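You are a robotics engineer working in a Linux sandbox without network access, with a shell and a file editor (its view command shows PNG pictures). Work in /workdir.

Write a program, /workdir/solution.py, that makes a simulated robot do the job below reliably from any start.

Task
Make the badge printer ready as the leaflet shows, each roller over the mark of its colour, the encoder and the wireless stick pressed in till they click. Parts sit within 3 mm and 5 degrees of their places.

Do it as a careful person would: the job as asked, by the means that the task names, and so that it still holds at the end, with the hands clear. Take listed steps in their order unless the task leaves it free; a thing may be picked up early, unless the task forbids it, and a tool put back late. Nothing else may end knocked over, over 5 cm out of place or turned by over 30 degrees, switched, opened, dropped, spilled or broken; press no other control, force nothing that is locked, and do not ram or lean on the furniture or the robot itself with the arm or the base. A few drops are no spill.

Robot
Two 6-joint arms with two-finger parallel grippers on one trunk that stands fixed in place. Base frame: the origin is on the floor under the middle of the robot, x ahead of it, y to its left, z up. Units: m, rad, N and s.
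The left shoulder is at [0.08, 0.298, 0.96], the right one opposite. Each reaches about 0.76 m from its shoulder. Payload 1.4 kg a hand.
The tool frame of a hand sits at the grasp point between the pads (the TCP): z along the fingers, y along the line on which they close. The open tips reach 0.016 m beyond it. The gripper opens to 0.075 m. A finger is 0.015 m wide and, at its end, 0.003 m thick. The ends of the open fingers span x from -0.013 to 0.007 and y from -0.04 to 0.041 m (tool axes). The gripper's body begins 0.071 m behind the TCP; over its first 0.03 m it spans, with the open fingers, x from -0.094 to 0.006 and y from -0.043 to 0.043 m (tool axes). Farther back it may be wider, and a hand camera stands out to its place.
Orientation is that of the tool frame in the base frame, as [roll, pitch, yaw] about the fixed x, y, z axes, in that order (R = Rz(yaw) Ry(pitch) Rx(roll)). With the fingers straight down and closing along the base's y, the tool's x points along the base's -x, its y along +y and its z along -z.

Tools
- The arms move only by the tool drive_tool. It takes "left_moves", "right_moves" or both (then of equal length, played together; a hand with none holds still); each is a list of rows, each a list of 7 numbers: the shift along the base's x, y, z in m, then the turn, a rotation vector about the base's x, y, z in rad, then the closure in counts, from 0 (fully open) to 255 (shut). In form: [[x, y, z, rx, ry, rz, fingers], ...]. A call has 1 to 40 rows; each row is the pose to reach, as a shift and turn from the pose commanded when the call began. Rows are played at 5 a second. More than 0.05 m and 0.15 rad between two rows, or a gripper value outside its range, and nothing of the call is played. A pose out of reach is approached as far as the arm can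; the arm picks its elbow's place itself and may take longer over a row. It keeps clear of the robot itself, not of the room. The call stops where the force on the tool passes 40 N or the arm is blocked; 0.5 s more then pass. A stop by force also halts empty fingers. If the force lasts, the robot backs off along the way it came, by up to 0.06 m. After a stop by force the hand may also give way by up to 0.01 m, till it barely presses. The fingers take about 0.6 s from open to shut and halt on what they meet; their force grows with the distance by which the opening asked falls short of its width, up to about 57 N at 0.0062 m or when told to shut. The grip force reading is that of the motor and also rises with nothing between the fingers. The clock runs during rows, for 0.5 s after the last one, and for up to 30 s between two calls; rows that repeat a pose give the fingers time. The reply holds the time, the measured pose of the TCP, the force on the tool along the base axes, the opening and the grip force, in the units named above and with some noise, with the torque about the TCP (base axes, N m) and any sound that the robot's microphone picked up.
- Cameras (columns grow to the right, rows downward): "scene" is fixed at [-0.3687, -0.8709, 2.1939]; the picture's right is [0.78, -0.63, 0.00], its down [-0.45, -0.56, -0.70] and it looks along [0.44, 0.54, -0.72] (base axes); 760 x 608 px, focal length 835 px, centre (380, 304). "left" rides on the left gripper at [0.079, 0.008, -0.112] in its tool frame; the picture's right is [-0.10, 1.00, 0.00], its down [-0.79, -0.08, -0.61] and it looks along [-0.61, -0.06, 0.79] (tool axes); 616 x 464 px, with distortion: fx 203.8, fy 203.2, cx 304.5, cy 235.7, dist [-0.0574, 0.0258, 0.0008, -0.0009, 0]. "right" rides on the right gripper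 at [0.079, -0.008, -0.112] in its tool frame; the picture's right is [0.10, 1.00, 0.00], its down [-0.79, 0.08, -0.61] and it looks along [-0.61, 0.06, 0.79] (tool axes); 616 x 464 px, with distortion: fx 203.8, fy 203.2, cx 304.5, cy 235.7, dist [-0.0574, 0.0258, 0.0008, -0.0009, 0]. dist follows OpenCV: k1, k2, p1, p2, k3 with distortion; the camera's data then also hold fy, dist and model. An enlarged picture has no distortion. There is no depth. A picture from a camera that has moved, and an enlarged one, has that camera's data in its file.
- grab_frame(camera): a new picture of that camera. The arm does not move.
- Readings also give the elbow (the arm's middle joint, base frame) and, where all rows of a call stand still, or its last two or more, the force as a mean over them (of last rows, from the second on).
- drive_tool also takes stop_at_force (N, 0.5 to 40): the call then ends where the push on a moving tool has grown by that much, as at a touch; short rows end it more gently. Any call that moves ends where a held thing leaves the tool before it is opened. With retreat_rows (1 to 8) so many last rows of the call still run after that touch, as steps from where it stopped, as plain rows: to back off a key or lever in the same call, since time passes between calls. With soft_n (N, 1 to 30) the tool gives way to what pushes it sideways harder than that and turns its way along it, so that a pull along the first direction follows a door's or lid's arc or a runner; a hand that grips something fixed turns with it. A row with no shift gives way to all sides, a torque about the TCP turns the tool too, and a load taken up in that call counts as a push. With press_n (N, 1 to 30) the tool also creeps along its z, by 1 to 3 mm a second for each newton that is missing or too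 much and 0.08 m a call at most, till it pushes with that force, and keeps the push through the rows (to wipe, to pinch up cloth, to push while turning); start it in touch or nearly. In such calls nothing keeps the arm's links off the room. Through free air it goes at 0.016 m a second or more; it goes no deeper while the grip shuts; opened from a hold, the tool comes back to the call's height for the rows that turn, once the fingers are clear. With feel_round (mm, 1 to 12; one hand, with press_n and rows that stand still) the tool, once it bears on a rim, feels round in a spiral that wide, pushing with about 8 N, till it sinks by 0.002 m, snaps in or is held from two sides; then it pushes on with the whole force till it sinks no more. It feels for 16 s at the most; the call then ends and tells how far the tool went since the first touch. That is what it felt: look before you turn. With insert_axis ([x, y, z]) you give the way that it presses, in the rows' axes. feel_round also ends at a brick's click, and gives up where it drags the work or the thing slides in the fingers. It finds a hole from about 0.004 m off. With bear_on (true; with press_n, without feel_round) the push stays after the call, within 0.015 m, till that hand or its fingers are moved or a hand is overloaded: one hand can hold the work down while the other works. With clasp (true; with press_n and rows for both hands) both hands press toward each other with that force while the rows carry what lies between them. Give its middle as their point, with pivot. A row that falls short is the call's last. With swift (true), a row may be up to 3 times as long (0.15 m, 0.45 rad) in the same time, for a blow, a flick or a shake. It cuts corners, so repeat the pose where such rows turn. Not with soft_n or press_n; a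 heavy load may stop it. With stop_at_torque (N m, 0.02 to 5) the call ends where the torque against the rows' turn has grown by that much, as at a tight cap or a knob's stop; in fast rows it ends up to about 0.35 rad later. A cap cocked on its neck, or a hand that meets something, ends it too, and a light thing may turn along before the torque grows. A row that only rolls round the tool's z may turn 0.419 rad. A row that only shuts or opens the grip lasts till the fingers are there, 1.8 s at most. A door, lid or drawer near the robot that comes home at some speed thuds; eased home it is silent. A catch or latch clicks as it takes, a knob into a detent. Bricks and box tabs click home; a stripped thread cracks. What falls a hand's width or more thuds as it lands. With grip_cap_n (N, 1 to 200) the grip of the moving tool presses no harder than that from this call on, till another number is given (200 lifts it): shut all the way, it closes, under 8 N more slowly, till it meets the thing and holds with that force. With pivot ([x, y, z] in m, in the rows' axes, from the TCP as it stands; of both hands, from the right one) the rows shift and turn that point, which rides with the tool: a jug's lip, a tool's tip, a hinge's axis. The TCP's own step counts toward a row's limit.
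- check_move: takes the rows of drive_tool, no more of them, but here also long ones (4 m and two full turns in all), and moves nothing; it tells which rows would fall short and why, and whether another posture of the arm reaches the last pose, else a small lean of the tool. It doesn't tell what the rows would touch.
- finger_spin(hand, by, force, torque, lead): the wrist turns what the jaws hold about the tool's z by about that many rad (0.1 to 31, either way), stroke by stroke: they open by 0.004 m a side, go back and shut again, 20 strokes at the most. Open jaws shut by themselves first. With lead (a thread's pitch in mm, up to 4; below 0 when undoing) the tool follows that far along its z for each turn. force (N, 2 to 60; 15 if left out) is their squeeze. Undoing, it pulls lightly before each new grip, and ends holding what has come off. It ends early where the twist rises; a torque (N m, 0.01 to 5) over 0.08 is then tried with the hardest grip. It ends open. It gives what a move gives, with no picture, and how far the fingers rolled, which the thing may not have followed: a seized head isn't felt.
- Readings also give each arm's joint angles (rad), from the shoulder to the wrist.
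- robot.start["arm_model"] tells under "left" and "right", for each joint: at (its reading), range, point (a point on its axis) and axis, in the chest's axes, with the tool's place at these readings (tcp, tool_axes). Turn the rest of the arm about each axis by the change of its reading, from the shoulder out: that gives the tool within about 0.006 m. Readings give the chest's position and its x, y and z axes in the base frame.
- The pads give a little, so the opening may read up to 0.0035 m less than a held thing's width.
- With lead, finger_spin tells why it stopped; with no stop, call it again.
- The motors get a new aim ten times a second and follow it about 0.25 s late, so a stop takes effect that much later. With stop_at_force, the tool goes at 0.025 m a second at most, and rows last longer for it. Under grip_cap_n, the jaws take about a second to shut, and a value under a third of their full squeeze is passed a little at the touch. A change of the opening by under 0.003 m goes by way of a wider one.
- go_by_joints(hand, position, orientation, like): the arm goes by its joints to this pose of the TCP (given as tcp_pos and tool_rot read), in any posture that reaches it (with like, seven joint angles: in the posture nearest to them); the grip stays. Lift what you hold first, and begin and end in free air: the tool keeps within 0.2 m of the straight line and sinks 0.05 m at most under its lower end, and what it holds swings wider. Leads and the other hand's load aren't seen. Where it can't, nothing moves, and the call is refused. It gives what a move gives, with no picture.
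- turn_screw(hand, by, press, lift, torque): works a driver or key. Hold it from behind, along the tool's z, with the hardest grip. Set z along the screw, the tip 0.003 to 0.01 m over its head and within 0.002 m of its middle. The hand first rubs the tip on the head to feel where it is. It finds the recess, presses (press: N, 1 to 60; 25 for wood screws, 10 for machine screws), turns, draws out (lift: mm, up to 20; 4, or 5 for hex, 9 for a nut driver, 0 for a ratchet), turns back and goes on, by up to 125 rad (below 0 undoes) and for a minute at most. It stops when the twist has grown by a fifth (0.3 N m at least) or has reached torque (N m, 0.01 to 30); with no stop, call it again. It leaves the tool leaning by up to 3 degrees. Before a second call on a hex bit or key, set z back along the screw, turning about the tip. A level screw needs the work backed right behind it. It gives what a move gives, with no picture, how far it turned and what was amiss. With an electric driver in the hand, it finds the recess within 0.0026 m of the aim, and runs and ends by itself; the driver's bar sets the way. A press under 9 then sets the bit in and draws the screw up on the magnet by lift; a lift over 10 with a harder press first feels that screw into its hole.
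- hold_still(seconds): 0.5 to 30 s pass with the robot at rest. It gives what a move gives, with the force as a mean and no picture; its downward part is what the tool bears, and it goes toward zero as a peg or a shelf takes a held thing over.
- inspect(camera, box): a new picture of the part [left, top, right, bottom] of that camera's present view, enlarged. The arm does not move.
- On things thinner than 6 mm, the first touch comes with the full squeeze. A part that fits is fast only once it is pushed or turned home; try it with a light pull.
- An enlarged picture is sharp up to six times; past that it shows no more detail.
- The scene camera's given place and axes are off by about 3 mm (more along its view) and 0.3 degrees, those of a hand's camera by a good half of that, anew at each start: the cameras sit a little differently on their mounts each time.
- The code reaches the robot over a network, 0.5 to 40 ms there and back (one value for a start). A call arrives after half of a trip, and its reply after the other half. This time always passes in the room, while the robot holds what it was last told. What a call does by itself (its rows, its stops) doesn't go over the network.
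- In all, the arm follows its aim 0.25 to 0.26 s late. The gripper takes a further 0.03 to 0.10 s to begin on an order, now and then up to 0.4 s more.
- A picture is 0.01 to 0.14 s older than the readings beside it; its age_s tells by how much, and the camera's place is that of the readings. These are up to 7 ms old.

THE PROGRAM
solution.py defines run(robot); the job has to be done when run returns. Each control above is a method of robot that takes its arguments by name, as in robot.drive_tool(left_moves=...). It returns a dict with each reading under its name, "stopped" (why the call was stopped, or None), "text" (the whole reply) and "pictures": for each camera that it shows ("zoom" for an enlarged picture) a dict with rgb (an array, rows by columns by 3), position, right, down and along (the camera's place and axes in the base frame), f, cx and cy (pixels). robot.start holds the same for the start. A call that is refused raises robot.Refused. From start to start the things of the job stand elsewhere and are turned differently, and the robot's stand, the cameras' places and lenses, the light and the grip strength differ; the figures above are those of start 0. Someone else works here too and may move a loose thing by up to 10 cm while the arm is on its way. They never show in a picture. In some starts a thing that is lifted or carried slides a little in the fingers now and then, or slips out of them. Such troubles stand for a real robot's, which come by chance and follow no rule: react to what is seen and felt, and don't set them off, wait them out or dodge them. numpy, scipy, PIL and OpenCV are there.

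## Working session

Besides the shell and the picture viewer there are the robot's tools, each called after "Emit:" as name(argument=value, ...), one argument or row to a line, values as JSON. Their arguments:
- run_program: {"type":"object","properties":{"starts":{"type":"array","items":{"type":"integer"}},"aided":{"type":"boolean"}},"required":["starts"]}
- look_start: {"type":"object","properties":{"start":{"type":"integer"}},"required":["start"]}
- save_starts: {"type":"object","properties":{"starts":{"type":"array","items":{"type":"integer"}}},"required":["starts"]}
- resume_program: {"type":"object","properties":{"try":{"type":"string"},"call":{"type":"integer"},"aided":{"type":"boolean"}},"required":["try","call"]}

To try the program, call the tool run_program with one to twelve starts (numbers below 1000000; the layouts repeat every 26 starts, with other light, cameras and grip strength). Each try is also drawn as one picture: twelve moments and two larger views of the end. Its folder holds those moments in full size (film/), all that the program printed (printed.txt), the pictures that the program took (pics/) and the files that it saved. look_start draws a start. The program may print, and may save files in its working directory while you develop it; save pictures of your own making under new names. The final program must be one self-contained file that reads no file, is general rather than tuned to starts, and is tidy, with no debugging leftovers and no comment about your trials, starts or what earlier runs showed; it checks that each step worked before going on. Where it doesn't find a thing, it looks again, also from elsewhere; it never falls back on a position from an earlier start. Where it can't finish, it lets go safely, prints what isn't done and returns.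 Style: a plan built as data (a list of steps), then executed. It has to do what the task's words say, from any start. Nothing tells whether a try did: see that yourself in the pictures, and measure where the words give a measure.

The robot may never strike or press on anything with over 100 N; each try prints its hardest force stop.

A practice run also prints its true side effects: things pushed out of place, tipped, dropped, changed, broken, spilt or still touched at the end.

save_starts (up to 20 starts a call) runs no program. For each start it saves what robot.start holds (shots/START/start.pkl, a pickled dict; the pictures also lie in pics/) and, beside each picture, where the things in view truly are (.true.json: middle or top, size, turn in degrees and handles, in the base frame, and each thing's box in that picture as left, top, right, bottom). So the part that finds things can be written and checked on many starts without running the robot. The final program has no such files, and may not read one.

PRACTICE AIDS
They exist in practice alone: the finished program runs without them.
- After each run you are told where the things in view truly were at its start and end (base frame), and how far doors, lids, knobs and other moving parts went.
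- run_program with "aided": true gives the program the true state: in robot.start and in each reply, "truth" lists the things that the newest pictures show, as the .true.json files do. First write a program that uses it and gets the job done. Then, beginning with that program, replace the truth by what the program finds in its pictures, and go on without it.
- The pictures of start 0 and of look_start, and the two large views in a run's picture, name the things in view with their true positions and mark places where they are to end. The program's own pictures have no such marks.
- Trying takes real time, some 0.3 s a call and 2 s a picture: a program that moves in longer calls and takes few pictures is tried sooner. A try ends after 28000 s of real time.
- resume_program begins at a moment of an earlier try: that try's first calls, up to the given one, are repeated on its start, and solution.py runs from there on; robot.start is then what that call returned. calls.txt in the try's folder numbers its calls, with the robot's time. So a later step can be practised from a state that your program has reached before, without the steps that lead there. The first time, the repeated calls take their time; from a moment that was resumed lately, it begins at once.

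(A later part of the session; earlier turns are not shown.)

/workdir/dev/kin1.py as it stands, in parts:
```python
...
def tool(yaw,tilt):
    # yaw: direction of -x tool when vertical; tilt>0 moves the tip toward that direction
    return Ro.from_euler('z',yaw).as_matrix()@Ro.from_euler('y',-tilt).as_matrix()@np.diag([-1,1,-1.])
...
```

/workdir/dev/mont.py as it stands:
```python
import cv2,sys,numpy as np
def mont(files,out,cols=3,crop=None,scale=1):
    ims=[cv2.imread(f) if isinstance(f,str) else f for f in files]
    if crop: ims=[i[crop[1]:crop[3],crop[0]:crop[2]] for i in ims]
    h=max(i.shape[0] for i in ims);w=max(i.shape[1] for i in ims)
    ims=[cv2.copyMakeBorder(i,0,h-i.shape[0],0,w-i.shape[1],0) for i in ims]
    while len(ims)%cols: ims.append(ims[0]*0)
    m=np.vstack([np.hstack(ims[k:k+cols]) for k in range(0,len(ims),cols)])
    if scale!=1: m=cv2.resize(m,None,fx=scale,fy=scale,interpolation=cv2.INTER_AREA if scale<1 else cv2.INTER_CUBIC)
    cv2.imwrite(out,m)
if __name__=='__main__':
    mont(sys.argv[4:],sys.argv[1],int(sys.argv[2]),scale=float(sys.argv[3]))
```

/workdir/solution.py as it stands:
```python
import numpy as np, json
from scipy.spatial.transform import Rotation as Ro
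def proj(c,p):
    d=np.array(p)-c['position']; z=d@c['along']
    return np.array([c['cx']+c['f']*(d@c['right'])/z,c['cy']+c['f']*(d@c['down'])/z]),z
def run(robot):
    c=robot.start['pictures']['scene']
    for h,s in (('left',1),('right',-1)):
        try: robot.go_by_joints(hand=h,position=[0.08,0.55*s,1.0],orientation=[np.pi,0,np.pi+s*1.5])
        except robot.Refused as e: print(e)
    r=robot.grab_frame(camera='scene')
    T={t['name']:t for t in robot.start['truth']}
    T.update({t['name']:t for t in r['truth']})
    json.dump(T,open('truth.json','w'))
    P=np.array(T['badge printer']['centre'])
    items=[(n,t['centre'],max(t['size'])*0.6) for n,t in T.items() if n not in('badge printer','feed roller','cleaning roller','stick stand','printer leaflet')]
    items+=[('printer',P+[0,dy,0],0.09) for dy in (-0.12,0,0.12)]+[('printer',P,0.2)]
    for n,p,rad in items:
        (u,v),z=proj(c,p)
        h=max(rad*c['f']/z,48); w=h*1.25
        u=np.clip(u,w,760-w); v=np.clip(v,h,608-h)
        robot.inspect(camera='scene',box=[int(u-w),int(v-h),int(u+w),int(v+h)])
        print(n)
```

View /workdir/dev/m1.png

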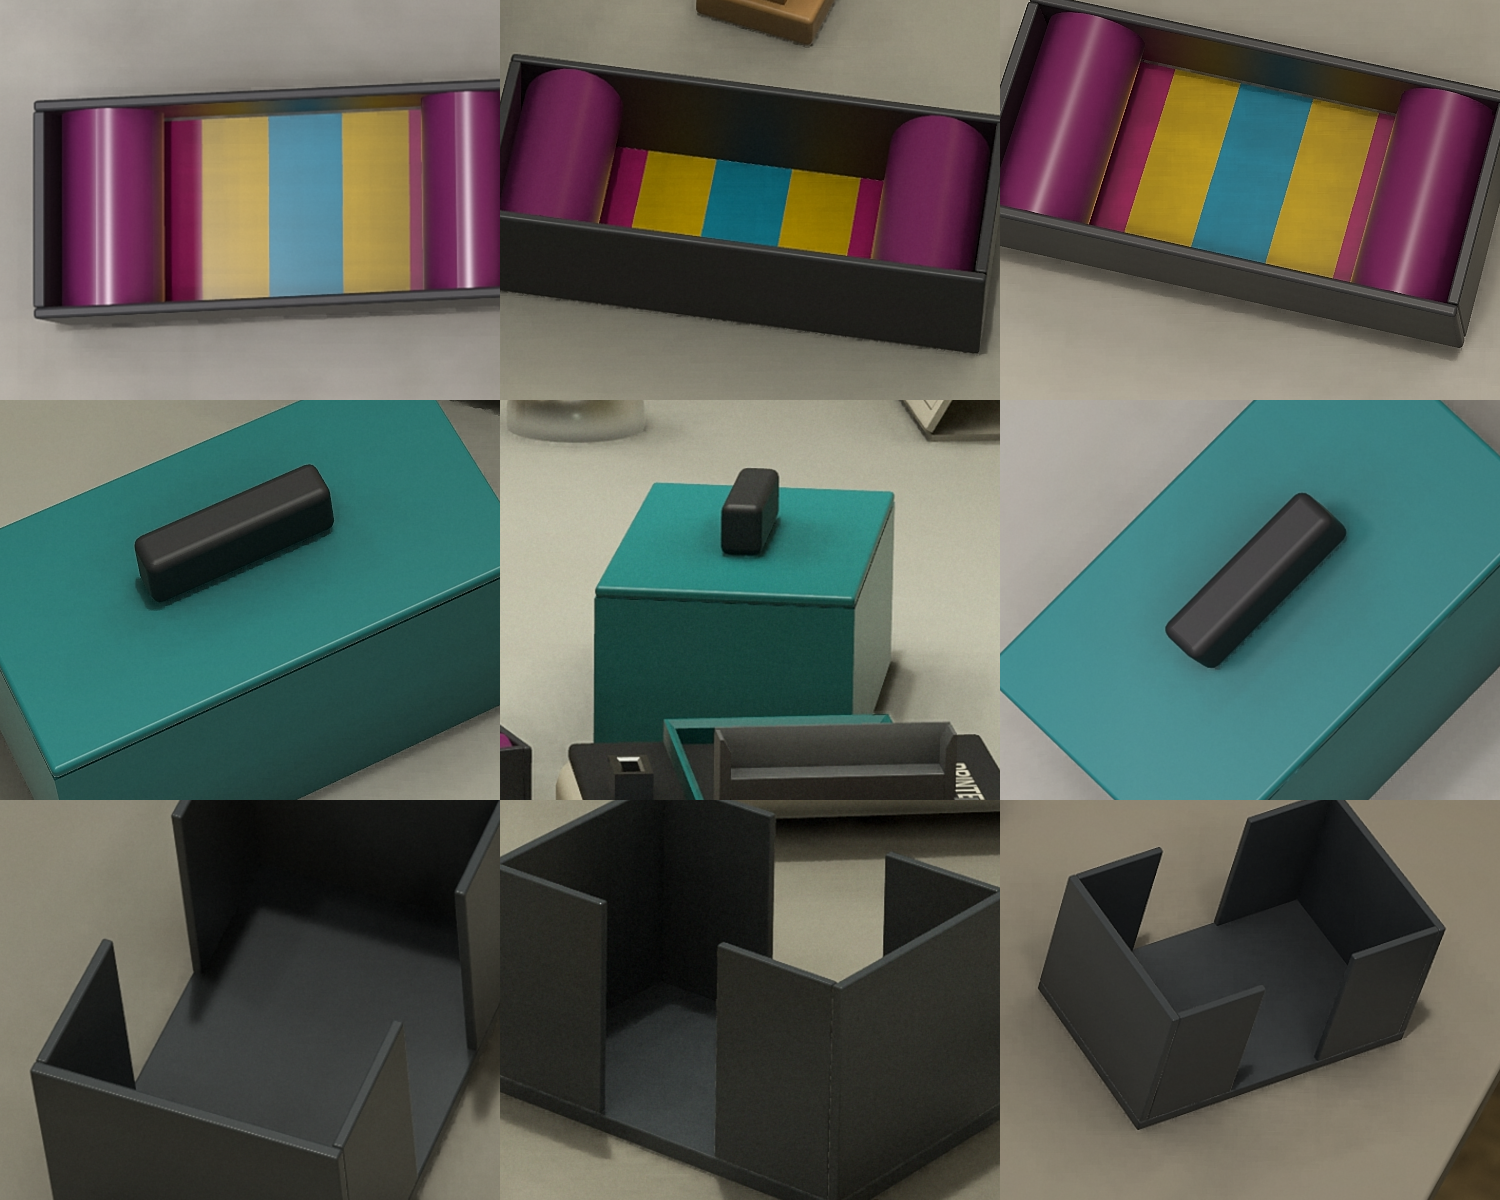

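View /workdir/dev/m2.png

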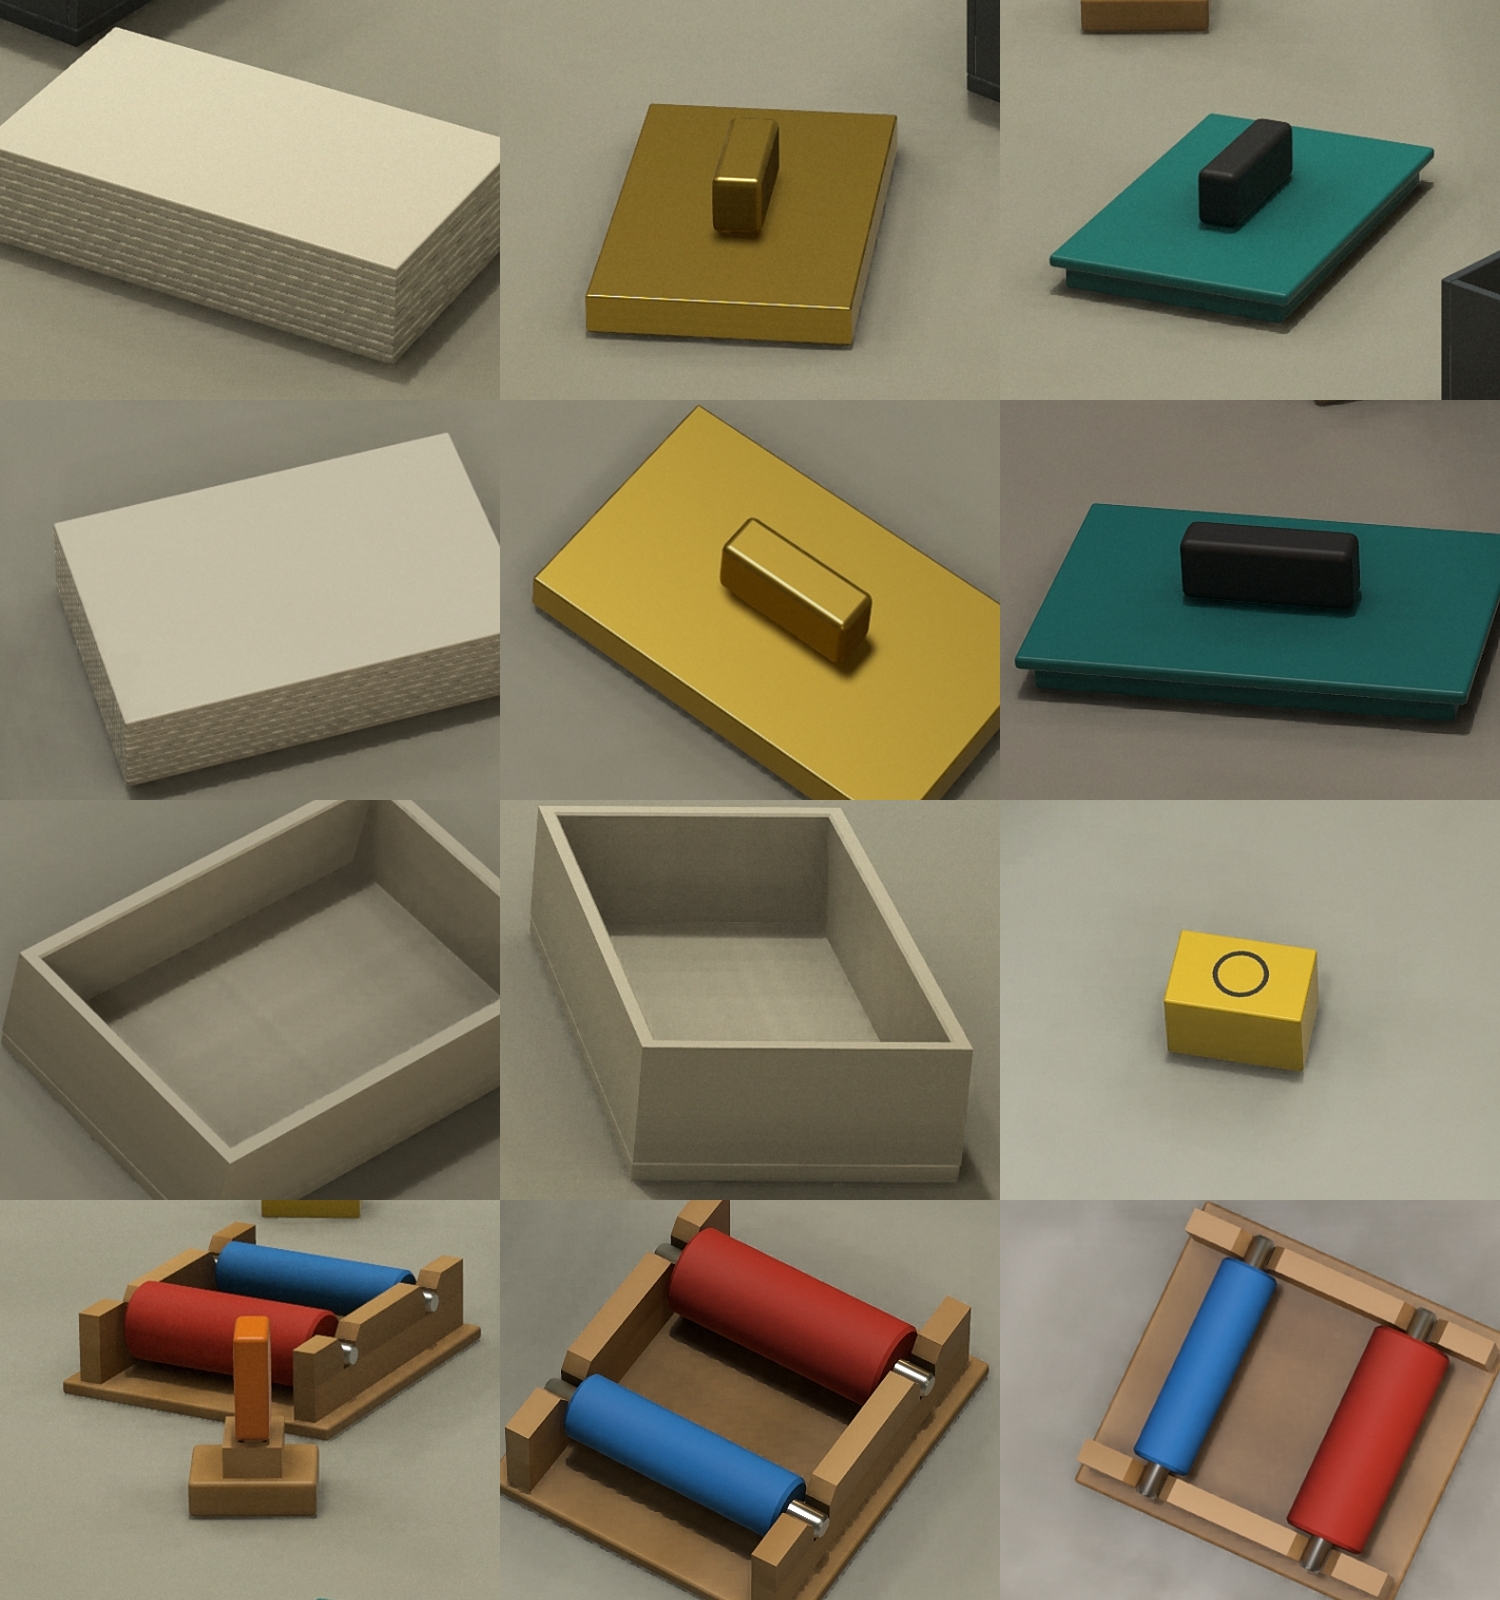

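```bash
cd /workdir/dev; cat > tri.py <<'E'
import json,numpy as np
np.set_printoptions(precision=1,suppress=True,linewidth=160)
def cam(s,k):
    c=json.load(open(f'../runs/005_start{s}/pics/{k:03d}_zoom.json'))
    T=json.load(open(f'../runs/005_start{s}/truth.json'))
    P=np.array(T['badge printer']['centre']);P[2]=0.74
    c['o']=np.array(c['position'])-P
    return c
def ray(c,u,v):
    d=np.array(c['along'])+np.array(c['right'])*(u-c['cx'])/c['f']+np.array(c['down'])*(v-c['cy'])/c['f']
    return d/np.linalg.norm(d)
def onz(c,u,v,z):
    d=ray(c,u,v);return (c['o']+d*(z-c['o'][2])/d[2])*1000
def tri(obs):
    A=0;b=0
    for c,u,v in obs:
        d=ray(c,u,v);M=np.eye(3)-np.outer(d,d);A=A+M;b=b+M@c['o']
    return np.linalg.solve(A,b)*1000
if __name__=='__main__':
    a=cam(10,15);b=cam(9,15);c=cam(15,15);d=cam(44,15);e=cam(1,14);a0=cam(10,14);a2=cam(10,16)
    print('red far-left',tri([(a,1056-760,219),(c,1017-760,863-608),(b,1233-760,809-608)]))
    print('red far-left',tri([(a,1056-760,219),(b,1233-760,809-608)]),tri([(a,1056-760,219),(c,1017-760,863-608)]))
    print('hoodrim near-right top',tri([(a,1441-760,424),(b,1080-760,1049-608)]))
    print('ped right near outer top',tri([(a,1410-760,352),(b,1112-760,915-608)]))
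    for z in (0.05,):
      for nm,cc,pts in [('red',a,[(296,219),(336,216),(346,386),(306,389)]),('blue',a,[(472,207),(512,204),(523,374),(483,376)]),
        ('hoodrim',a,[(143,158),(657,123),(681,424),(156,461)]),('enc',a,[(366,236),(443,231),(451,347),(373,351)]),
        ('deck',a0,[(612,81),(648,489)]),('deck',a2,[(185,720-608),(201,1129-608)]),('hop',a0,[(274,186),(614,163),(633,385),(291,409)]),('cat',a2,[(189,803-608),(541,779-608),(553,1001-608),(198,1026-608)]),('usb',a2,[(344,1048-608),(408,1044-608),(410,1082-608),(346,1086-608)]),
        ('wall',a,[(238,164),(556,142),(574,369),(252,391),(253,416)])]:
        print(nm,*[onz(cc,u,v,z)[:2] for u,v in pts])
E
python tri.py
```

```text
red far-left [29.1 19.2 71.3]
red far-left [29.  22.4 66.3] [23.5 22.4 82.9]
hoodrim near-right top [-43.  -85.4  73.3]
ped right near outer top [-31.  -76.9 111.2]
red [28.5 23.7] [28.6 11.8] [-23.2  11.9] [-23.3  23.8]
blue [ 28.5 -28.8] [ 28.6 -40.7] [-23.2 -40.5] [-23.  -28.7]
hoodrim [50.4 68.1] [ 50.4 -85.5] [-41.6 -86. ] [-41.9  69.2]
enc [21.9  3.2] [ 21.8 -19.7] [-13.6 -19.8] [-13.2   3.3]
deck [  64.6 -193.8] [ -60.2 -193.9]
deck [ 63.4 175.9] [-60.9 176.3]
hop [ 39.4 -90.6] [  39.3 -192.3] [ -28.6 -192.2] [-28.8 -90.7]
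cat [ 37.9 175.8] [37.9 70.9] [-29.7  71. ] [-29.9 175.9]
usb [-39.5 133.2] [-39.7 114.3] [-51.1 114.3] [-51.  133.1]
wall [46.6 40. ] [ 46.7 -55.1] [-22.8 -55.7] [-22.8  39.7] [-30.3  39.9]
```

```bash
mkdir -p /workdir/dev/src; cd /workdir/dev; cat > src/a_geom.py <<'E'
import cv2
import numpy as np
from numpy.linalg import inv, norm

MM = 1e-3
DEG = np.pi / 180
UP = np.array([0.0, 0.0, 1.0])


# ---------------------------------------------------------------- rigid motions

def turn(vector):
    """Rotation matrix of a rotation vector."""
    return cv2.Rodrigues(np.asarray(vector, float))[0]


def unturn(rotation):
    """Rotation vector of a rotation matrix."""
    m = rotation[:3, :3]
    axis = 0.5 * np.array([m[2, 1] - m[1, 2], m[0, 2] - m[2, 0], m[1, 0] - m[0, 1]])
    sine, cosine = norm(axis), 0.5 * (np.trace(m) - 1)
    if cosine < -0.99:
        return cv2.Rodrigues(np.ascontiguousarray(m))[0].ravel()
    return axis * (np.arctan2(sine, cosine) / sine if sine > 1e-12 else 1.0)


def frame(place=(0, 0, 0), rotation=None):
    pose = np.eye(4)
    pose[:3, 3] = place
    if rotation is not None:
        pose[:3, :3] = rotation
    return pose


def flat(x, y, z, yaw=0.0):
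    """Pose of something that stands level."""
    return frame((x, y, z), turn((0, 0, yaw)))


def nudge(step):
    """Pose of a six-vector: a shift, then a rotation vector."""
    return frame(step[:3], turn(step[3:]))


def offset(a, b):
    """The six-vector that leads from pose a to pose b, in the axes of a."""
    d = inv(a) @ b
    return np.r_[d[:3, 3], unturn(d)]


def adjoint(pose):
    """Carries six-vectors from the axes of a pose to those of its parent."""
    r, (x, y, z) = pose[:3, :3], pose[:3, 3]
    a = np.zeros((6, 6))
    a[:3, :3] = a[3:, 3:] = r
    a[:3, 3:] = np.array([[0, -z, y], [z, 0, -x], [-y, x, 0]]) @ r
    return a


def carry(pose, points):
    return np.asarray(points) @ pose[:3, :3].T + pose[:3, 3]


def shifted(pose, shift):
    return frame(pose[:3, 3] + shift, pose[:3, :3])


def heading(pose):
    return np.arctan2(pose[1, 0], pose[0, 0])


def unit(v):
    return v / np.maximum(norm(v, axis=-1, keepdims=True), 1e-12)


def spread(mm, degrees):
    """Covariance of a six-vector from standard deviations."""
    return np.diag(np.r_[np.ones(3) * mm * MM, np.ones(3) * degrees * DEG] ** 2)


# ---------------------------------------------------------------- shapes

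# Colours relative to the table top; None where the colour is not known.
PAINTS = {
    "table": (1.0, 1.0, 1.0), "deck": (0.34, 0.34, 0.37), "black": (0.2, 0.2, 0.21),
    "grey": (0.62, 0.64, 0.7), "slate": (0.38, 0.42, 0.48), "beige": (1.2, 1.18, 1.13),
    "white": (1.3, 1.3, 1.3), "teal": (0.24, 0.8, 0.85), "red": (1.08, 0.3, 0.27),
    "blue": (0.3, 0.68, 1.28), "yellow": (1.35, 1.12, 0.3), "gold": (1.0, 0.78, 0.25),
    "orange": (1.3, 0.65, 0.15), "wood": (0.98, 0.72, 0.48), "purple": (0.8, 0.27, 0.65),
    "cyan": (0.2, 0.85, 1.15), "pink": (1.0, 0.2, 0.55), "olive": (0.62, 0.7, 0.56),
    "steel": None,
}
PAINT_NAMES = list(PAINTS)
PAINT_RGB = np.array([c or (np.nan,) * 3 for c in PAINTS.values()])


class Solid:
    """A convex outline (mm) drawn out along one of the axes."""

    def __init__(self, outline, axis, span, paint, fillet=0.0, smooth=False, decal=False):
        outline = np.array(outline, float) * MM
        following = np.roll(outline, -1, 0)
        if np.sum(outline[:, 0] * following[:, 1] - outline[:, 1] * following[:, 0]) < 0:
            outline = outline[::-1]
        across = [k for k in range(3) if k != axis]
        count = len(outline)
        low, high = np.zeros((2, count, 3))
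        low[:, across] = high[:, across] = outline
        low[:, axis], high[:, axis] = min(span) * MM, max(span) * MM
        side = np.roll(outline, -1, 0) - outline
        walls = np.zeros((count, 3))
        walls[:, across] = unit(np.c_[side[:, 1], -side[:, 0]])
        cap = np.tile(np.eye(3)[axis], (count, 1))
        self.corners = np.r_[low, high]
        self.normals = np.r_[walls, -cap[:1], cap[:1]]
        self.levels = np.sum(self.normals * np.r_[low, low[:1], high[:1]], 1)
        self.paint, self.fillet, self.decal = PAINT_NAMES.index(paint), fillet * MM, decal
        none = np.zeros((count, 1))
        self.edges = np.r_[np.c_[low, high, walls, np.roll(walls, 1, 0), none + smooth],
                           np.c_[low, np.roll(low, -1, 0), walls, -cap, none],
                           np.c_[high, np.roll(high, -1, 0), walls, cap, none]]


def span(extent):
    return (-extent, extent) if np.isscalar(extent) else extent


def box(x, y, z, paint, **more):
    """A box; each extent is a half width or a pair of bounds."""
    (x0, x1), (y0, y1) = span(x), span(y)
    return Solid([(x0, y0), (x1, y0), (x1, y1), (x0, y1)], 2, span(z), paint, **more)


def rod(axis, centre, radius, extent, paint, sides=20):
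    angles = (np.arange(sides) + 0.5) * 2 * np.pi / sides
    outline = np.c_[np.cos(angles), np.sin(angles)] * radius * 1.006 + centre
    return Solid(outline, axis, span(extent), paint, smooth=True)


def both(extent):
    return [extent, (-extent[1], -extent[0])]


def lip(inner, width, z, bevel, side, centre=0.0):
    """Outline of a wall that is bevelled on its inner side."""
    points = [(inner, z[0]), (inner + width, z[0]), (inner + width, z[1]),
              (inner + bevel[0], z[1]), (inner, z[1] - bevel[1])]
    return [(centre + side * u, v) for u, v in points]


def rim(x, y, half_x, half_y, width, z, bevel, paint):
    """Four bevelled walls round an opening."""
    along_x = (x - half_x - width, x + half_x + width)
    along_y = (y - half_y - width, y + half_y + width)
    return ([Solid(lip(half_x, width, z, bevel, s, x), 1, along_y, paint) for s in (1, -1)]
            + [Solid(lip(half_y, width, z, bevel, s, y), 0, along_x, paint) for s in (1, -1)])


class Shape:
    """A rigid union of convex solids."""

    def __init__(self, solids):
        self.solids = solids
        self.normals = np.concatenate([s.normals for s in solids]).astype(np.float32)
        self.levels = np.concatenate([s.levels for s in solids]).astype(np.float32)
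        sizes = [len(s.levels) for s in solids]
        self.first = np.cumsum([0] + sizes[:-1])
        self.owner = np.repeat(np.arange(len(solids)), sizes)
        self.paints = np.array([s.paint for s in solids])
        self.corners = np.concatenate([s.corners for s in solids])
        self.low, self.high = self.corners.min(0), self.corners.max(0)
        self.middle = (self.low + self.high) / 2
        self.radius = norm(self.high - self.low) / 2
        pieces = []
        for solid in solids:
            for edge in solid.edges:
                a, b = edge[:3], edge[3:6]
                length = norm(b - a)
                if length < 0.4 * MM + 2 * solid.fillet:
                    continue
                trim = solid.fillet / length
                cuts = np.linspace(trim, 1 - trim, int(length / 0.02) + 2)[:, None]
                ends = a + cuts * (b - a)
                pieces += [np.r_[p, q, edge[6:], solid.fillet] for p, q in zip(ends, ends[1:])]
        self.edges = np.array(pieces)

    def cast(self, eye, rays):
        """Distance, face normal and paint where unit rays from the eye first meet the shape."""
        distance = np.full(len(rays), np.inf)
        normal, paint = np.zeros((len(rays), 3)), np.zeros(len(rays), int)
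        towards = self.middle - eye
        near = np.flatnonzero(towards @ towards - (rays @ towards) ** 2 < self.radius ** 2)
        if len(near):
            slope = self.normals @ rays[near].T.astype(np.float32)
            slope[np.abs(slope) < 1e-9] = 1e-9
            reach = (self.levels - self.normals @ eye).astype(np.float32)[:, None] / slope
            entries = np.where(slope < 0, reach, -np.inf)
            enter = np.maximum.reduceat(entries, self.first)
            leave = np.minimum.reduceat(np.where(slope > 0, reach, np.inf), self.first)
            enter[(enter > leave) | (enter < 0)] = np.inf
            solid, nearest = enter.argmin(0), enter.min(0)
            face = np.where(self.owner[:, None] == solid, entries, -np.inf).argmax(0)
            distance[near], normal[near], paint[near] = nearest, self.normals[face], self.paints[solid]
        return distance, normal, paint

    def gap(self, points):
        """Lower bound of the distance of points from the shape; negative inside."""
        heights = self.normals @ points.T.astype(np.float32) - self.levels[:, None]
        return np.maximum.reduceat(heights, self.first).min(0)


def cast(scene, eye, rays):
    """Like Shape.cast for a list of (shape, pose); a ray that meets nothing shows the table."""
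    distance = np.full(len(rays), np.inf)
    normal, paint = np.tile(UP, (len(rays), 1)), np.zeros(len(rays), int)
    for shape, pose in scene:
        r = pose[:3, :3]
        d, n, p = shape.cast((eye - pose[:3, 3]) @ r, rays @ r)
        nearer = d < distance
        distance[nearer], normal[nearer], paint[nearer] = d[nearer], n[nearer] @ r.T, p[nearer]
    return distance, normal, paint
E
cat > src/c_vision.py <<'E'


# ---------------------------------------------------------------- fitting shapes to pictures

class View:
    """A picture without distortion, and the pose of its camera."""

    def __init__(self, picture, pose=None):
        self.rgb = picture["rgb"]
        self.f = picture["f"]
        self.centre = np.array([picture["cx"], picture["cy"]]) - 0.5
        self.size = np.array(self.rgb.shape[1::-1])
        self.pose = camera_pose(picture) if pose is None else pose
        self.soft = cv2.GaussianBlur(self.rgb.astype(np.float32), (0, 0), 0.6)

    def project(self, points):
        """Pixels and depths of points."""
        local = (points - self.pose[:3, 3]) @ self.pose[:3, :3]
        depth = local[..., 2]
        return self.f * local[..., :2] / np.maximum(depth, 1e-4)[..., None] + self.centre, depth

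    def rays(self, pixels):
        return unit(np.c_[(pixels - self.centre) / self.f, np.ones(len(pixels))]) @ self.pose[:3, :3].T

    def holds(self, pixels, margin=0):
        return np.all((pixels > margin) & (pixels < self.size - 1 - margin), -1)

    def sample(self, pixels):
        grid = pixels.reshape(len(pixels), -1, 2).astype(np.float32)
        colours = cv2.remap(self.soft, grid, None, cv2.INTER_LINEAR, borderMode=cv2.BORDER_REPLICATE)
        return colours.reshape(pixels.shape[:-1] + (3,))


def camera_pose(picture):
    u, _, v = np.linalg.svd(np.array([picture["right"], picture["down"], picture["along"]]).T)
    return frame(picture["position"], u @ v)


class Strokes:
    """The short pieces of a shape's edges that a view should show."""

    def __init__(self, view, shape, pose, others=(), length=14.0, most=700):
        self.view = view
        eye = view.pose[:3, 3]
        e = shape.edges
        a, b = carry(pose, e[:, :3]), carry(pose, e[:, 3:6])
        n1, n2 = e[:, 6:9] @ pose[:3, :3].T, e[:, 9:12] @ pose[:3, :3].T
        facing1, facing2 = np.sum(n1 * (eye - a), 1) > 0, np.sum(n2 * (eye - a), 1) > 0
        contour = facing1 != facing2
        (pa, da), (pb, db) = view.project(a), view.project(b)
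        keep = contour | (facing1 & facing2 & (e[:, 12] == 0) & (e[:, 13] < 0.7 * MM))
        keep &= (np.minimum(da, db) > 0.02) & (view.holds(pa) | view.holds(pb))
        keep &= norm(pb - pa, axis=1) > 1.5
        keep = np.flatnonzero(keep)
        pixels = norm(pb - pa, axis=1)[keep]
        length = max(length, pixels.sum() / (2 * most))
        counts = np.maximum(np.round(pixels / length), 1).astype(int)
        index = np.repeat(keep, counts)
        parts = np.repeat(counts, counts)
        share = (np.arange(len(index)) - np.repeat(np.cumsum(counts) - counts, counts) + 0.5) / parts
        points = a[index] + share[:, None] * (b - a)[index]
        tangent = unit((pb - pa)[index])
        normal = np.c_[-tangent[:, 1], tangent[:, 0]]
        at = view.project(points)[0]
        rays = view.rays(np.r_[at, at + 0.4 * normal, at - 0.4 * normal])
        distance, face, paint = (x.reshape((3, len(at)) + x.shape[1:])
                                 for x in cast([(shape, pose), *others], eye, rays))
        own = norm(points - eye, axis=1)
        slack = 0.3 * MM + 4 * own / view.f
        seam = (paint[1] == paint[2]) & (np.sum(face[1] * face[2], 1) > 0.93)
        seam &= np.abs(np.minimum(distance[1], 9) - np.minimum(distance[2], 9)) < slack
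        shown = (distance[0] > own - 0.3 * MM) & ~seam & view.holds(at, 3)

        sides = n1[index] + n2[index]
        outward = unit(np.cross((b - a)[index], points - eye))
        outward *= np.sign(np.sum(outward * sides, 1))[:, None]
        rounding = np.where(contour[index, None], outward - sides, unit(sides) - sides)
        points = points + rounding * (e[index, 13] * (e[index, 12] == 0))[:, None]
        shade = 0.55 + 0.45 * np.clip(face[..., 2], 0, 1)
        colour = PAINT_RGB[paint] * shade[..., None]
        step = np.nan_to_num((colour[1] - colour[2]) / (colour[1] + colour[2]).mean(1, keepdims=True))

        self.points, self.tangent, self.normal = points[shown], tangent[shown], normal[shown]
        self.step = step[shown]
        self.length = (norm(pb - pa, axis=1)[index] / parts)[shown]
        self.weight = np.clip(self.length / length, 0.2, 1.0)
        self.piece = index[shown]
        self.at, depth = view.project(self.points)
        # How each stroke moves in the picture for a nudge of the shape in its own axes.
        rows = np.zeros((len(depth), 2, 3))
        rows[:, 0, 0] = rows[:, 1, 1] = view.f
        rows[:, :, 2] = view.centre - self.at
        rows = rows / depth[:, None, None] @ view.pose[:3, :3].T @ pose[:3, :3]
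        local = carry(inv(pose), self.points)
        self.flow = np.concatenate([rows, np.cross(local[:, None], rows)], 2)
        self.slopes = np.einsum("nk,nkj->nj", self.normal, self.flow)

    def edges(self, reach, keep=5):
        """Offsets and strengths (0 to 1) of the best edges across each stroke."""
        if not len(self.at):
            return np.zeros((2, 0, keep))
        across = np.arange(-reach - 2, reach + 3)
        along = np.linspace(-0.42, 0.42, 7) * self.length[:, None]
        grid = (self.at[:, None, None] + across[None, :, None, None] * self.normal[:, None, None]
                + along[:, None, :, None] * self.tangent[:, None, None])
        profile = self.view.sample(grid).mean(2)
        change = profile[:, 2:] - profile[:, :-2]
        size = norm(change, axis=2) + 1e-6
        left, middle, right = size[:, :-2], size[:, 1:-1], size[:, 2:]
        peak = (middle > left) & (middle >= right)
        place = across[2:-2] + 0.5 * (left - right) / np.minimum(left - 2 * middle + right, -1e-6)
        contrast = middle / (profile[:, 2:-2].mean(2) + 25)
        agreement = np.einsum("nkc,nc->nk", change[:, 1:-1], unit(self.step)) / middle
        trust = np.clip(norm(self.step, axis=1) / 0.5, 0, 0.92)[:, None]
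        strength = peak * contrast ** 2 / (contrast ** 2 + 0.07 ** 2)
        strength *= 1 - trust + trust * np.clip((agreement - 0.1) / 0.65, 0, 1)
        best = np.argsort(-strength, 1)[:, :keep]
        return np.take_along_axis(np.where(peak, place, 0), best, 1), np.take_along_axis(strength, best, 1)


class Fit:
    """A fitted pose, what the pictures tell about it, and the share of edges that were seen."""

    def __init__(self, pose, information=None, quality=0.0, count=0.0):
        self.pose, self.quality, self.count = pose, quality, count
        self.information = np.zeros((6, 6)) if information is None else information


def settle(steps, slopes, weight, places, strengths, mean, precision, widths):
    """Improves several guesses of a nudge at once, pulling strokes onto the nearest edges."""
    for width in widths:
        miss = places - (steps @ slopes.T)[:, :, None]
        likely = strengths * np.exp(-0.5 * (miss / width) ** 2)
        total = likely.sum(2) + 0.12
        pull = weight / total / max(width, 0.8) ** 2
        share = likely.sum(2) * pull
        information = np.einsum("hn,ni,nj->hij", share, slopes, slopes, optimize=True)
        push = ((likely * places).sum(2) * pull) @ slopes + 4 * precision @ mean
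        steps = np.linalg.solve(information + 4 * precision, push[..., None])[..., 0]
    away = steps - mean
    score = np.log(total / 0.12) @ weight - 2 * np.einsum("hi,ij,hj->h", away, precision, away)
    return steps, score, information, np.minimum(likely.sum(2), 1)


def align(views, shape, prior, covariance, others=(), start=None, rounds=3, guesses=1500):
    """Fits a shape to the edges in some views, from a prior pose with its covariance."""
    random = np.random.default_rng(0)
    covariance = covariance + spread(0.01, 0.002)
    precision = inv(covariance)
    root = np.linalg.cholesky(covariance)
    fit = Fit(prior if start is None else start)
    for left in range(rounds - 1, -1, -1):
        strokes = [Strokes(view, shape, fit.pose, others) for view in views]
        slopes = np.concatenate([s.slopes for s in strokes])
        weight = np.concatenate([s.weight for s in strokes])
        if len(slopes) < 6:
            return Fit(fit.pose)
        scale = (0.12, 0.4, 1.0)[min(left, 2)]
        scatter = scale * np.percentile(norm(slopes @ root, axis=1), 75)
        reach = int(np.clip(3 * scatter + 3, 4, 45))
        places, strengths = np.concatenate([s.edges(reach, 4 + reach // 8) for s in strokes], 1)
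        steps = np.zeros((1, 6))
        width = np.clip(scatter / 3, 1.2, 5.0)
        if left and scatter > 1.0:
            bins = np.arange(-reach, reach + 1)
            table = (strengths[:, None] * np.exp(-0.5 * ((places[:, None] - bins[:, None]) / width) ** 2)).max(2)
            tried = random.normal(size=(guesses, 6)) @ root.T * scale
            cells = np.clip(np.round(tried @ slopes.T).astype(int) + reach, 0, 2 * reach)
            order = np.argsort(-table[np.arange(len(slopes)), cells] @ weight)
            steps = np.r_[steps, tried[order[:15]]]
        widths = np.r_[np.geomspace(width, 0.8, 6), 0.8]
        steps, score, information, seen = settle(
            steps, slopes, weight, places, strengths, offset(fit.pose, prior), precision, widths)
        best = score.argmax()
        fit = Fit(fit.pose @ nudge(steps[best]), information[best] / 4,
                  seen[best] @ weight / weight.sum(), seen[best] @ weight)
    return fit
E
cat > models_p.py <<'E'
# parametric models (dev only)
def notched(x,H,L,ys,zs,hw,bev,paint,z0):
    out=[]
    cuts=[-L]+[v for y in ys for v in (y-hw,y+hw)]+[L]
    for xs in both(x):
        for k in range(0,len(cuts),2):
            a,b=cuts[k],cuts[k+1]
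            pts=[(a,z0),(b,z0)]
            pts+=[(b,H-bev[1]),(b-bev[0],H)] if k<len(cuts)-2 else [(b,H)]
            pts+=[(a+bev[0],H),(a,H-bev[1])] if k>0 else [(a,H)]
            out.append(Solid(pts,0,xs,paint))
        for y,z in zip(ys,zs): out.append(box(xs,(y-hw,y+hw),(z0,z),paint))
    return out
PP=dict(bh=58,br=6,dx=62,dy=185,D=62,dr=1.5,my=26,mw=6,mx=26,
 hx=43.6,hy=73.6,hw=2.6,hh=6,hb=1.5,hv=3,ex=15.3,ey=9.3,ew=2.2,eh=6,eb=1.2,ev=2,
 py=-133,ph_x=30.6,ph_y=47.2,pw=3.2,ph=8,pb=2,pv=4,cy=132,cx=30.6,cyy=48.7,cw=3.2,ch=6,cb=2,cv=4,
 ux=-47,uy=132,uhx=2.7,uhy=6.3,uw=3,uh=8,ub=1,uv=1,
 wi=29,wo=37,wH=22,wL=46,wz=13,wz2=13,whw=3.5,wb=2.5,wv=3,
 si=56,sy=65.5,sx=29.5,sw=2.7,sH=28,sT=36,sb=1.8,sv=4,
 f0=-45,f1=135,fz0=16,fz1=44,l0=-15,l1=35,lz0=20,lz1=40,v0=-95,vs=-9,vw=2,vz0=16,vz1=44)
def printer(p):
    g=type('g',(),p);D=g.D
    s=[box(66,188,(0,g.bh),'beige',fillet=g.br),box(g.dx,g.dy,(g.bh,D),'deck',fillet=g.dr),
       box(g.mx,(g.my-g.mw,g.my+g.mw),(D,D+.2),'red'),box(g.mx,(-g.my-g.mw,-g.my+g.mw),(D,D+.2),'blue')]
    s+=rim(0,0,g.hx,g.hy,g.hw,(D,D+g.hh),(g.hb,g.hv),'black')
    s+=rim(0,0,g.ex,g.ey,g.ew,(D,D+g.eh),(g.eb,g.ev),'grey')
    s+=rim(0,g.py,g.ph_x,g.ph_y,g.pw,(D,D+g.ph),(g.pb,g.pv),'grey')
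    s+=rim(0,g.cy,g.cx,g.cyy,g.cw,(D,D+g.ch),(g.cb,g.cv),'teal')
    s+=rim(g.ux,g.uy,g.uhx,g.uhy,g.uw,(D,D+g.uh),(g.ub,g.uv),'steel')
    s+=notched((g.wi,g.wo),D+g.wH,g.wL,(-g.my,g.my),(D+g.wz,D+g.wz2),g.whw,(g.wb,g.wv),'grey',D)
    for k,ys in zip((1,-1),both((g.si,g.sy+g.sw))):
        s+=[box(g.sx,ys,(D,D+g.sH),'grey'),Solid(lip(g.sy,g.sw,(D,D+g.sT),(g.sb,g.sv),k),0,span(g.sx+g.sw),'grey')]
        s+=[Solid(lip(g.sx,g.sw,(D,D+g.sT),(g.sb,g.sv),j),1,ys,'grey') for j in (1,-1)]
    s+=[box((-66.2,-66),(g.f0,g.f1),(g.fz0,g.fz1),'black'),box((-66.35,-66),(g.l0,g.l1),(g.lz0,g.lz1),'olive')]
    s+=[box((-66.2,-66),(g.v0+k*g.vs-g.vw,g.v0+k*g.vs+g.vw),(g.vz0,g.vz1),'black') for k in range(8)]
    return Shape(s)
E
cat > lib.py <<'E'
import glob,json,pickle,os,sys,time
_d=os.path.dirname(os.path.abspath(__file__))
for _f in sorted(glob.glob(_d+'/src/*.py')): exec(compile(open(_f).read(),_f,'exec'))
from mont import mont
np.set_printoptions(precision=2,suppress=True,linewidth=170)
def loadpic(path):
    p=json.load(open(path[:-4]+'.json')); p['rgb']=cv2.imread(path)[...,::-1].copy(); return p
def draw(view,items,others=(),k=1,gain=1.0,col=None):
    im=np.clip(view.rgb[...,::-1]*gain,0,255).astype(np.uint8)
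    im=cv2.resize(im,None,fx=k,fy=k,interpolation=cv2.INTER_CUBIC)
    for i,(sh,T) in enumerate(items):
        s=Strokes(view,sh,T,[x for j,x in enumerate(items) if j!=i]+list(others))
        for a,t,l in zip(s.at,s.tangent,s.length):
            p=((a-t*l*.25+.5)*k-.5)*16;q=((a+t*l*.25+.5)*k-.5)*16
            cv2.line(im,tuple(int(x) for x in p),tuple(int(x) for x in q),col or [(0,255,0),(255,0,255),(0,255,255),(255,255,0)][i%4],1,cv2.LINE_AA,4)
    return im
E
cat > t1.py <<'E'
from lib import *
exec(open('models_p.py').read())
sh=printer(PP); ims=[]
for s in (10,9,1,15,44,12,35):
    T=json.load(open(f'../runs/005_start{s}/truth.json'));c=T['badge printer']['centre']
    v=View(loadpic(f'../runs/005_start{s}/pics/017_zoom.png'))
    P=flat(c[0],c[1],0.74);t=time.time()
    f=align([v],sh,P,spread(7,0.3),rounds=4)
    print(s,offset(P,f.pose)*1000,f.quality,f.count,time.time()-t)
    ims.append(draw(v,[(sh,f.pose)],gain=1.4))
mont(ims[:1]+ims[2:5],'m1.png',2)
E
python t1.py
```

```text
10 [ 2.11 -9.05 -8.31 -5.2  -8.97  0.74] 0.5952640637843272 655.5419836133242 0.3936440944671631
9 [ 9.13 -0.81 -0.69 -8.39  3.71 -7.77] 0.4954043139886501 365.98907613014745 0.2315378189086914
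1 [ 4.77 -3.57 -3.99 -1.36  0.62  1.95] 0.4751769169940707 395.0476331623565 0.2644369602203369
15 [10.18 -9.18  0.7   0.41 -5.01  4.53] 0.5362811401323646 512.4420440549508 0.2990083694458008
44 [-0.4   1.89  0.01 -7.1   0.94 -2.81] 0.388046745677245 215.49639951980103 0.21269941329956055
12 [-2.87  1.9  -5.57  6.89  4.16 -2.59] 0.513619618261105 474.2746237321837 0.28716182708740234
35 [ 3.35 -3.36  5.44 -4.57  5.09 -8.29] 0.41561928624972544 258.1056063610572 0.2154395580291748
```

View /workdir/dev/m1.png

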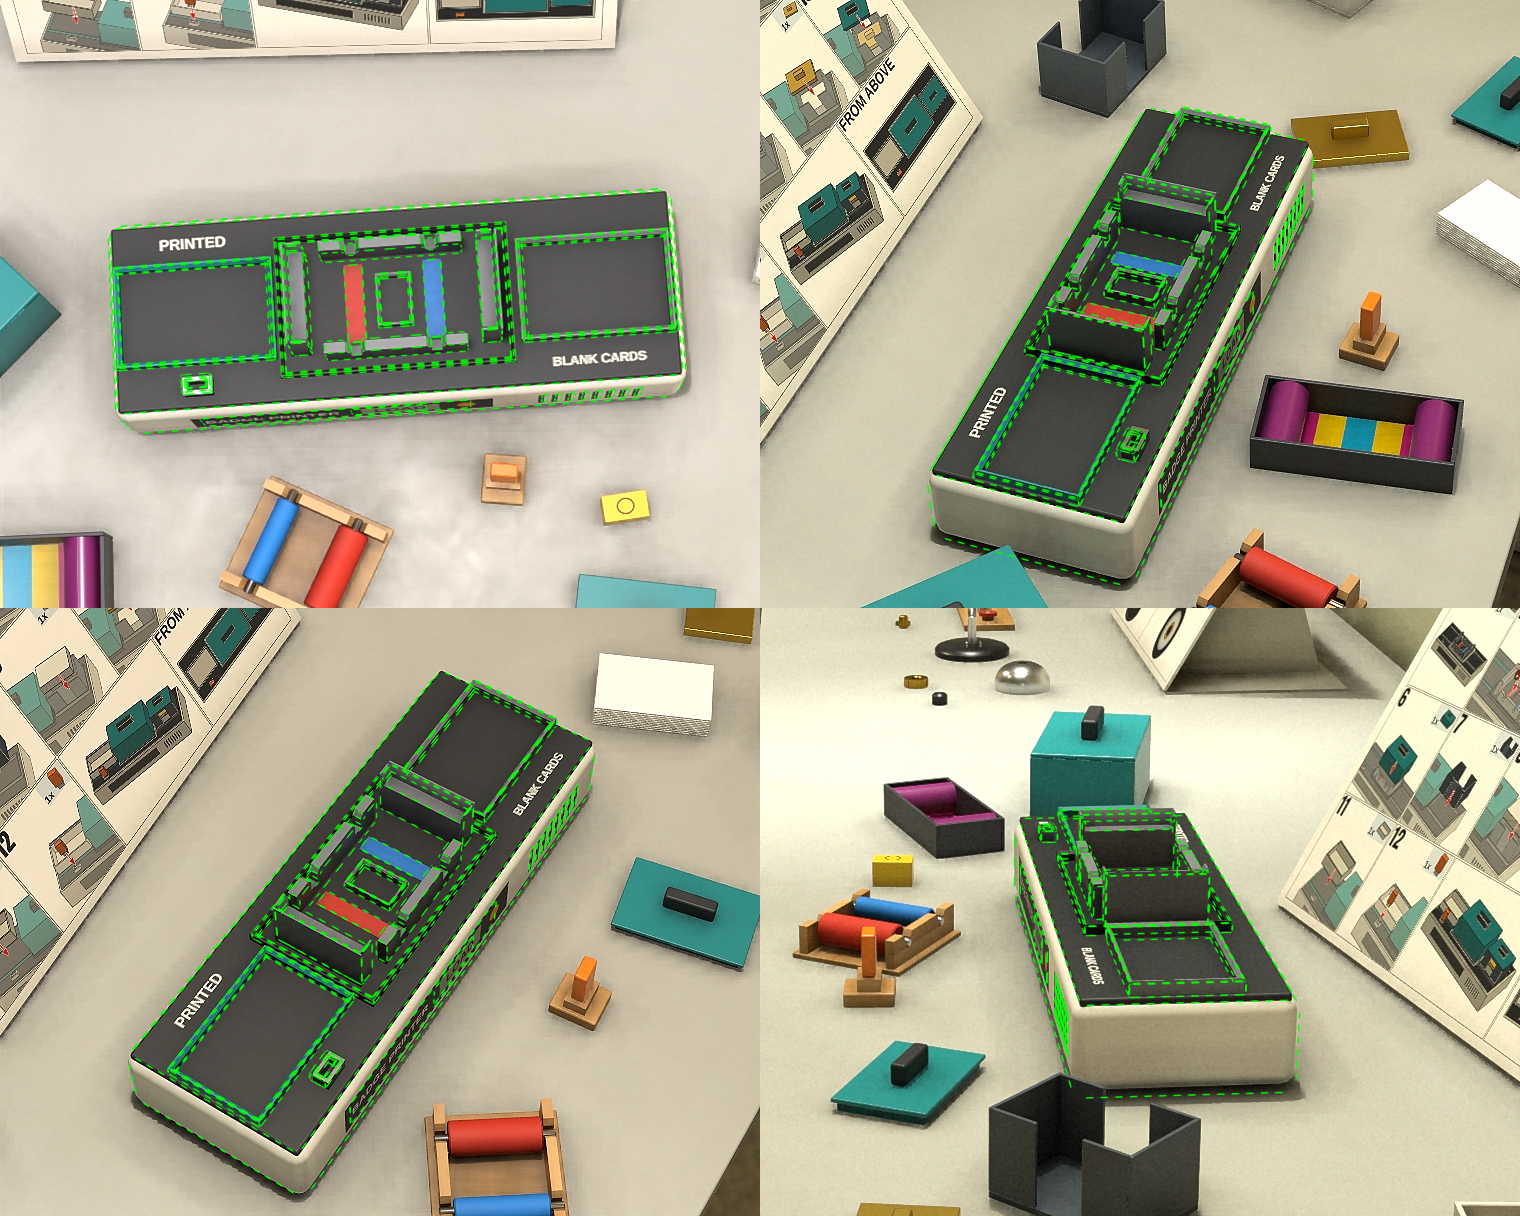

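```bash
cd /workdir/dev; cat > src/b_arm.py <<'E'


# ---------------------------------------------------------------- the arms

SIDES = {"left": 1, "right": -1}
SHOULDER = np.array([0.06, 0.3, 0.96])
SHOULDER_OFFSET, UPPER_ARM, FOREARM, WRIST = 0.02, 0.264, 0.2523, 0.074
TOOL_OFFSET = np.array([0.044, 0.0, 0.1664])
# Joint angles are counted from the arm that stands straight up, about these axes.
JOINT_AXES = (2, 1, 1, 1, 0, 2)
JOINT_LOW = np.array([-2.58, -1.536, 0.0, -1.295, -1.536, -2.059])
JOINT_HIGH = np.array([2.58, 2.059, 2.814, 1.776, 1.536, 2.059])
FULL_GAP = 0.075


def links(side, joints):
    """The frames behind each of the six joints, and that of the tool."""
    steps = (SHOULDER * (1, side, 1), (SHOULDER_OFFSET, 0, 0), (0, 0, UPPER_ARM),
             (0, 0, FOREARM), (0, 0, WRIST), (0, 0, 0))
    pose, frames = np.eye(4), []
    for step, axis, angle in zip(steps, JOINT_AXES, joints):
        pose = pose @ frame(step, turn(np.eye(3)[axis] * angle))
        frames.append(pose)
    return frames + [pose @ frame(TOOL_OFFSET)]


def postures(side, poses):
    """Joint angles for tool poses, and how far each stays within the arm's stretch (m)."""
    r, place = poses[..., :3, :3], poses[..., :3, 3]
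    wrist = place - r @ TOOL_OFFSET - SHOULDER * (1, side, 1)
    swing = np.arctan2(wrist[..., 1], wrist[..., 0])
    outward = np.stack([np.cos(swing), np.sin(swing), 0 * swing], -1)
    across = np.cross(UP, outward)
    lean = np.sum(r[..., 2] * across, -1)
    link = unit(r[..., 2] - lean[..., None] * across)
    hub = wrist - WRIST * link
    out, height = np.sum(hub * outward, -1) - SHOULDER_OFFSET, hub[..., 2]
    stretch = np.hypot(out, height)
    bend = np.arccos(np.clip((stretch ** 2 - UPPER_ARM ** 2 - FOREARM ** 2) / (2 * UPPER_ARM * FOREARM), -1, 1))
    lift = np.arctan2(out, height) - np.arctan2(FOREARM * np.sin(bend), UPPER_ARM + FOREARM * np.cos(bend))
    pitch = np.arctan2(np.sum(link * outward, -1), link[..., 2]) % (2 * np.pi)
    x0 = np.cross(across, link)
    roll = np.arctan2(np.sum(r[..., 0] * np.cross(r[..., 2], x0), -1), np.sum(r[..., 0] * x0, -1))
    joints = np.stack([swing, lift, bend, pitch - lift - bend, -np.arcsin(np.clip(lean, -1, 1)), roll], -1)
    return joints, UPPER_ARM + FOREARM - stretch


def hand_rotation(yaw, tilt, bank=0.0):
    """The tool's axes, with the camera looking toward yaw and the fingers leaning that way by tilt."""
    return turn((0, 0, yaw)) @ turn((bank, 0, 0)) @ turn((0, -tilt, 0)) @ np.diag([-1.0, 1.0, -1.0])


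def from_angles(angles):
    roll, pitch, yaw = angles
    return turn((0, 0, yaw)) @ turn((0, pitch, 0)) @ turn((roll, 0, 0))


def to_angles(r):
    return [float(np.arctan2(r[2, 1], r[2, 2])), float(-np.arcsin(np.clip(r[2, 0], -1, 1))),
            float(np.arctan2(r[1, 0], r[0, 0]))]
E
cat > exp1.py <<'E'

import pickle
def run(robot):
    T={t['name']:t for t in robot.start['truth']}
    log=[]
    def go(h,pose):
        return robot.go_by_joints(hand=h,position=pose[:3,3].tolist(),orientation=to_angles(pose))
    def snap(h,r,boxes):
        pics=[robot.inspect(camera=h,box=b)['pictures']['zoom'] for b in boxes]
        log.append(dict(hand=h,read={k:v for k,v in r.items() if k not in('pictures','truth')},pics=pics))
    for h,s in SIDES.items():
        go(h,frame((0.1,0.55*s,1.0),hand_rotation(s*1.4,0)))
    r=robot.grab_frame(camera='scene')
    T.update({t['name']:t for t in r['truth']})
    P=np.array(T['badge printer']['centre']); P[2]=0.74
    rng=np.random.default_rng(1)
    sc=robot.start['pictures']['scene']
    for h,s in SIDES.items():
        n=0
        while n<16:
            yaw=rng.uniform(-100,100)*DEG if n%2 else rng.uniform(-25,25)*DEG; tilt=rng.uniform(-20,55)*DEG
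            R=hand_rotation(yaw,tilt,rng.uniform(-10,10)*DEG)
            p=P+[rng.uniform(-0.12,0.0),rng.uniform(-0.15,0.15),rng.uniform(0.14,0.2)]
            pose=frame(p,R); q,m=postures(s,pose)
            cam=p+R@[0.079,0,-0.112]; body=p+R@[-0.094,0,-0.08]
            look=R@[-0.61,0,0.79]
            if m<0.006 or np.any(q<JOINT_LOW+.1) or np.any(q>JOINT_HIGH-.1) or cam[2]<0.87 or body[2]<0.88 or body[0]>P[0]+0.06: continue
            if unit(P+[0,0,0.06]-cam)@look<0.8: continue
            try: r=go(h,pose)
            except robot.Refused as e: print(e); n+=1; continue
            r=robot.hold_still(seconds=0.5)
            snap(h,r,[[108,50,508,350]])
            log[-1]['want']=pose
            if n<4:
                c=View(sc); (u,v),z=c.project(p+R@[0,0,-0.06]); hh=max(0.12*c.f/z,48); w=hh*1.25
                u=np.clip(u,w,760-w); v=np.clip(v,hh,608-hh)
                log[-1]['scene']=robot.inspect(camera='scene',box=[int(u-w),int(v-hh),int(u+w),int(v+hh)])['pictures']['zoom']
            n+=1
        go(h,frame((0.3,0.4*s,1.0),hand_rotation(0,0)))
        go(h,frame((0.1,0.55*s,1.0),hand_rotation(s*1.4,0)))
    pickle.dump(dict(T=T,log=log,P=P),open('data.pkl','wb'))
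E
cat src/*.py exp1.py > ../solution.py; python -c "
from lib import *
q=np.array([.3,.5,1,.7,.3,-.5]);print(postures(1,links(1,q)[-1]))"
```

```text
(array([ 0.3,  0.5,  1. ,  0.7,  0.3, -0.5]), np.float64(0.06316940348853001))
```

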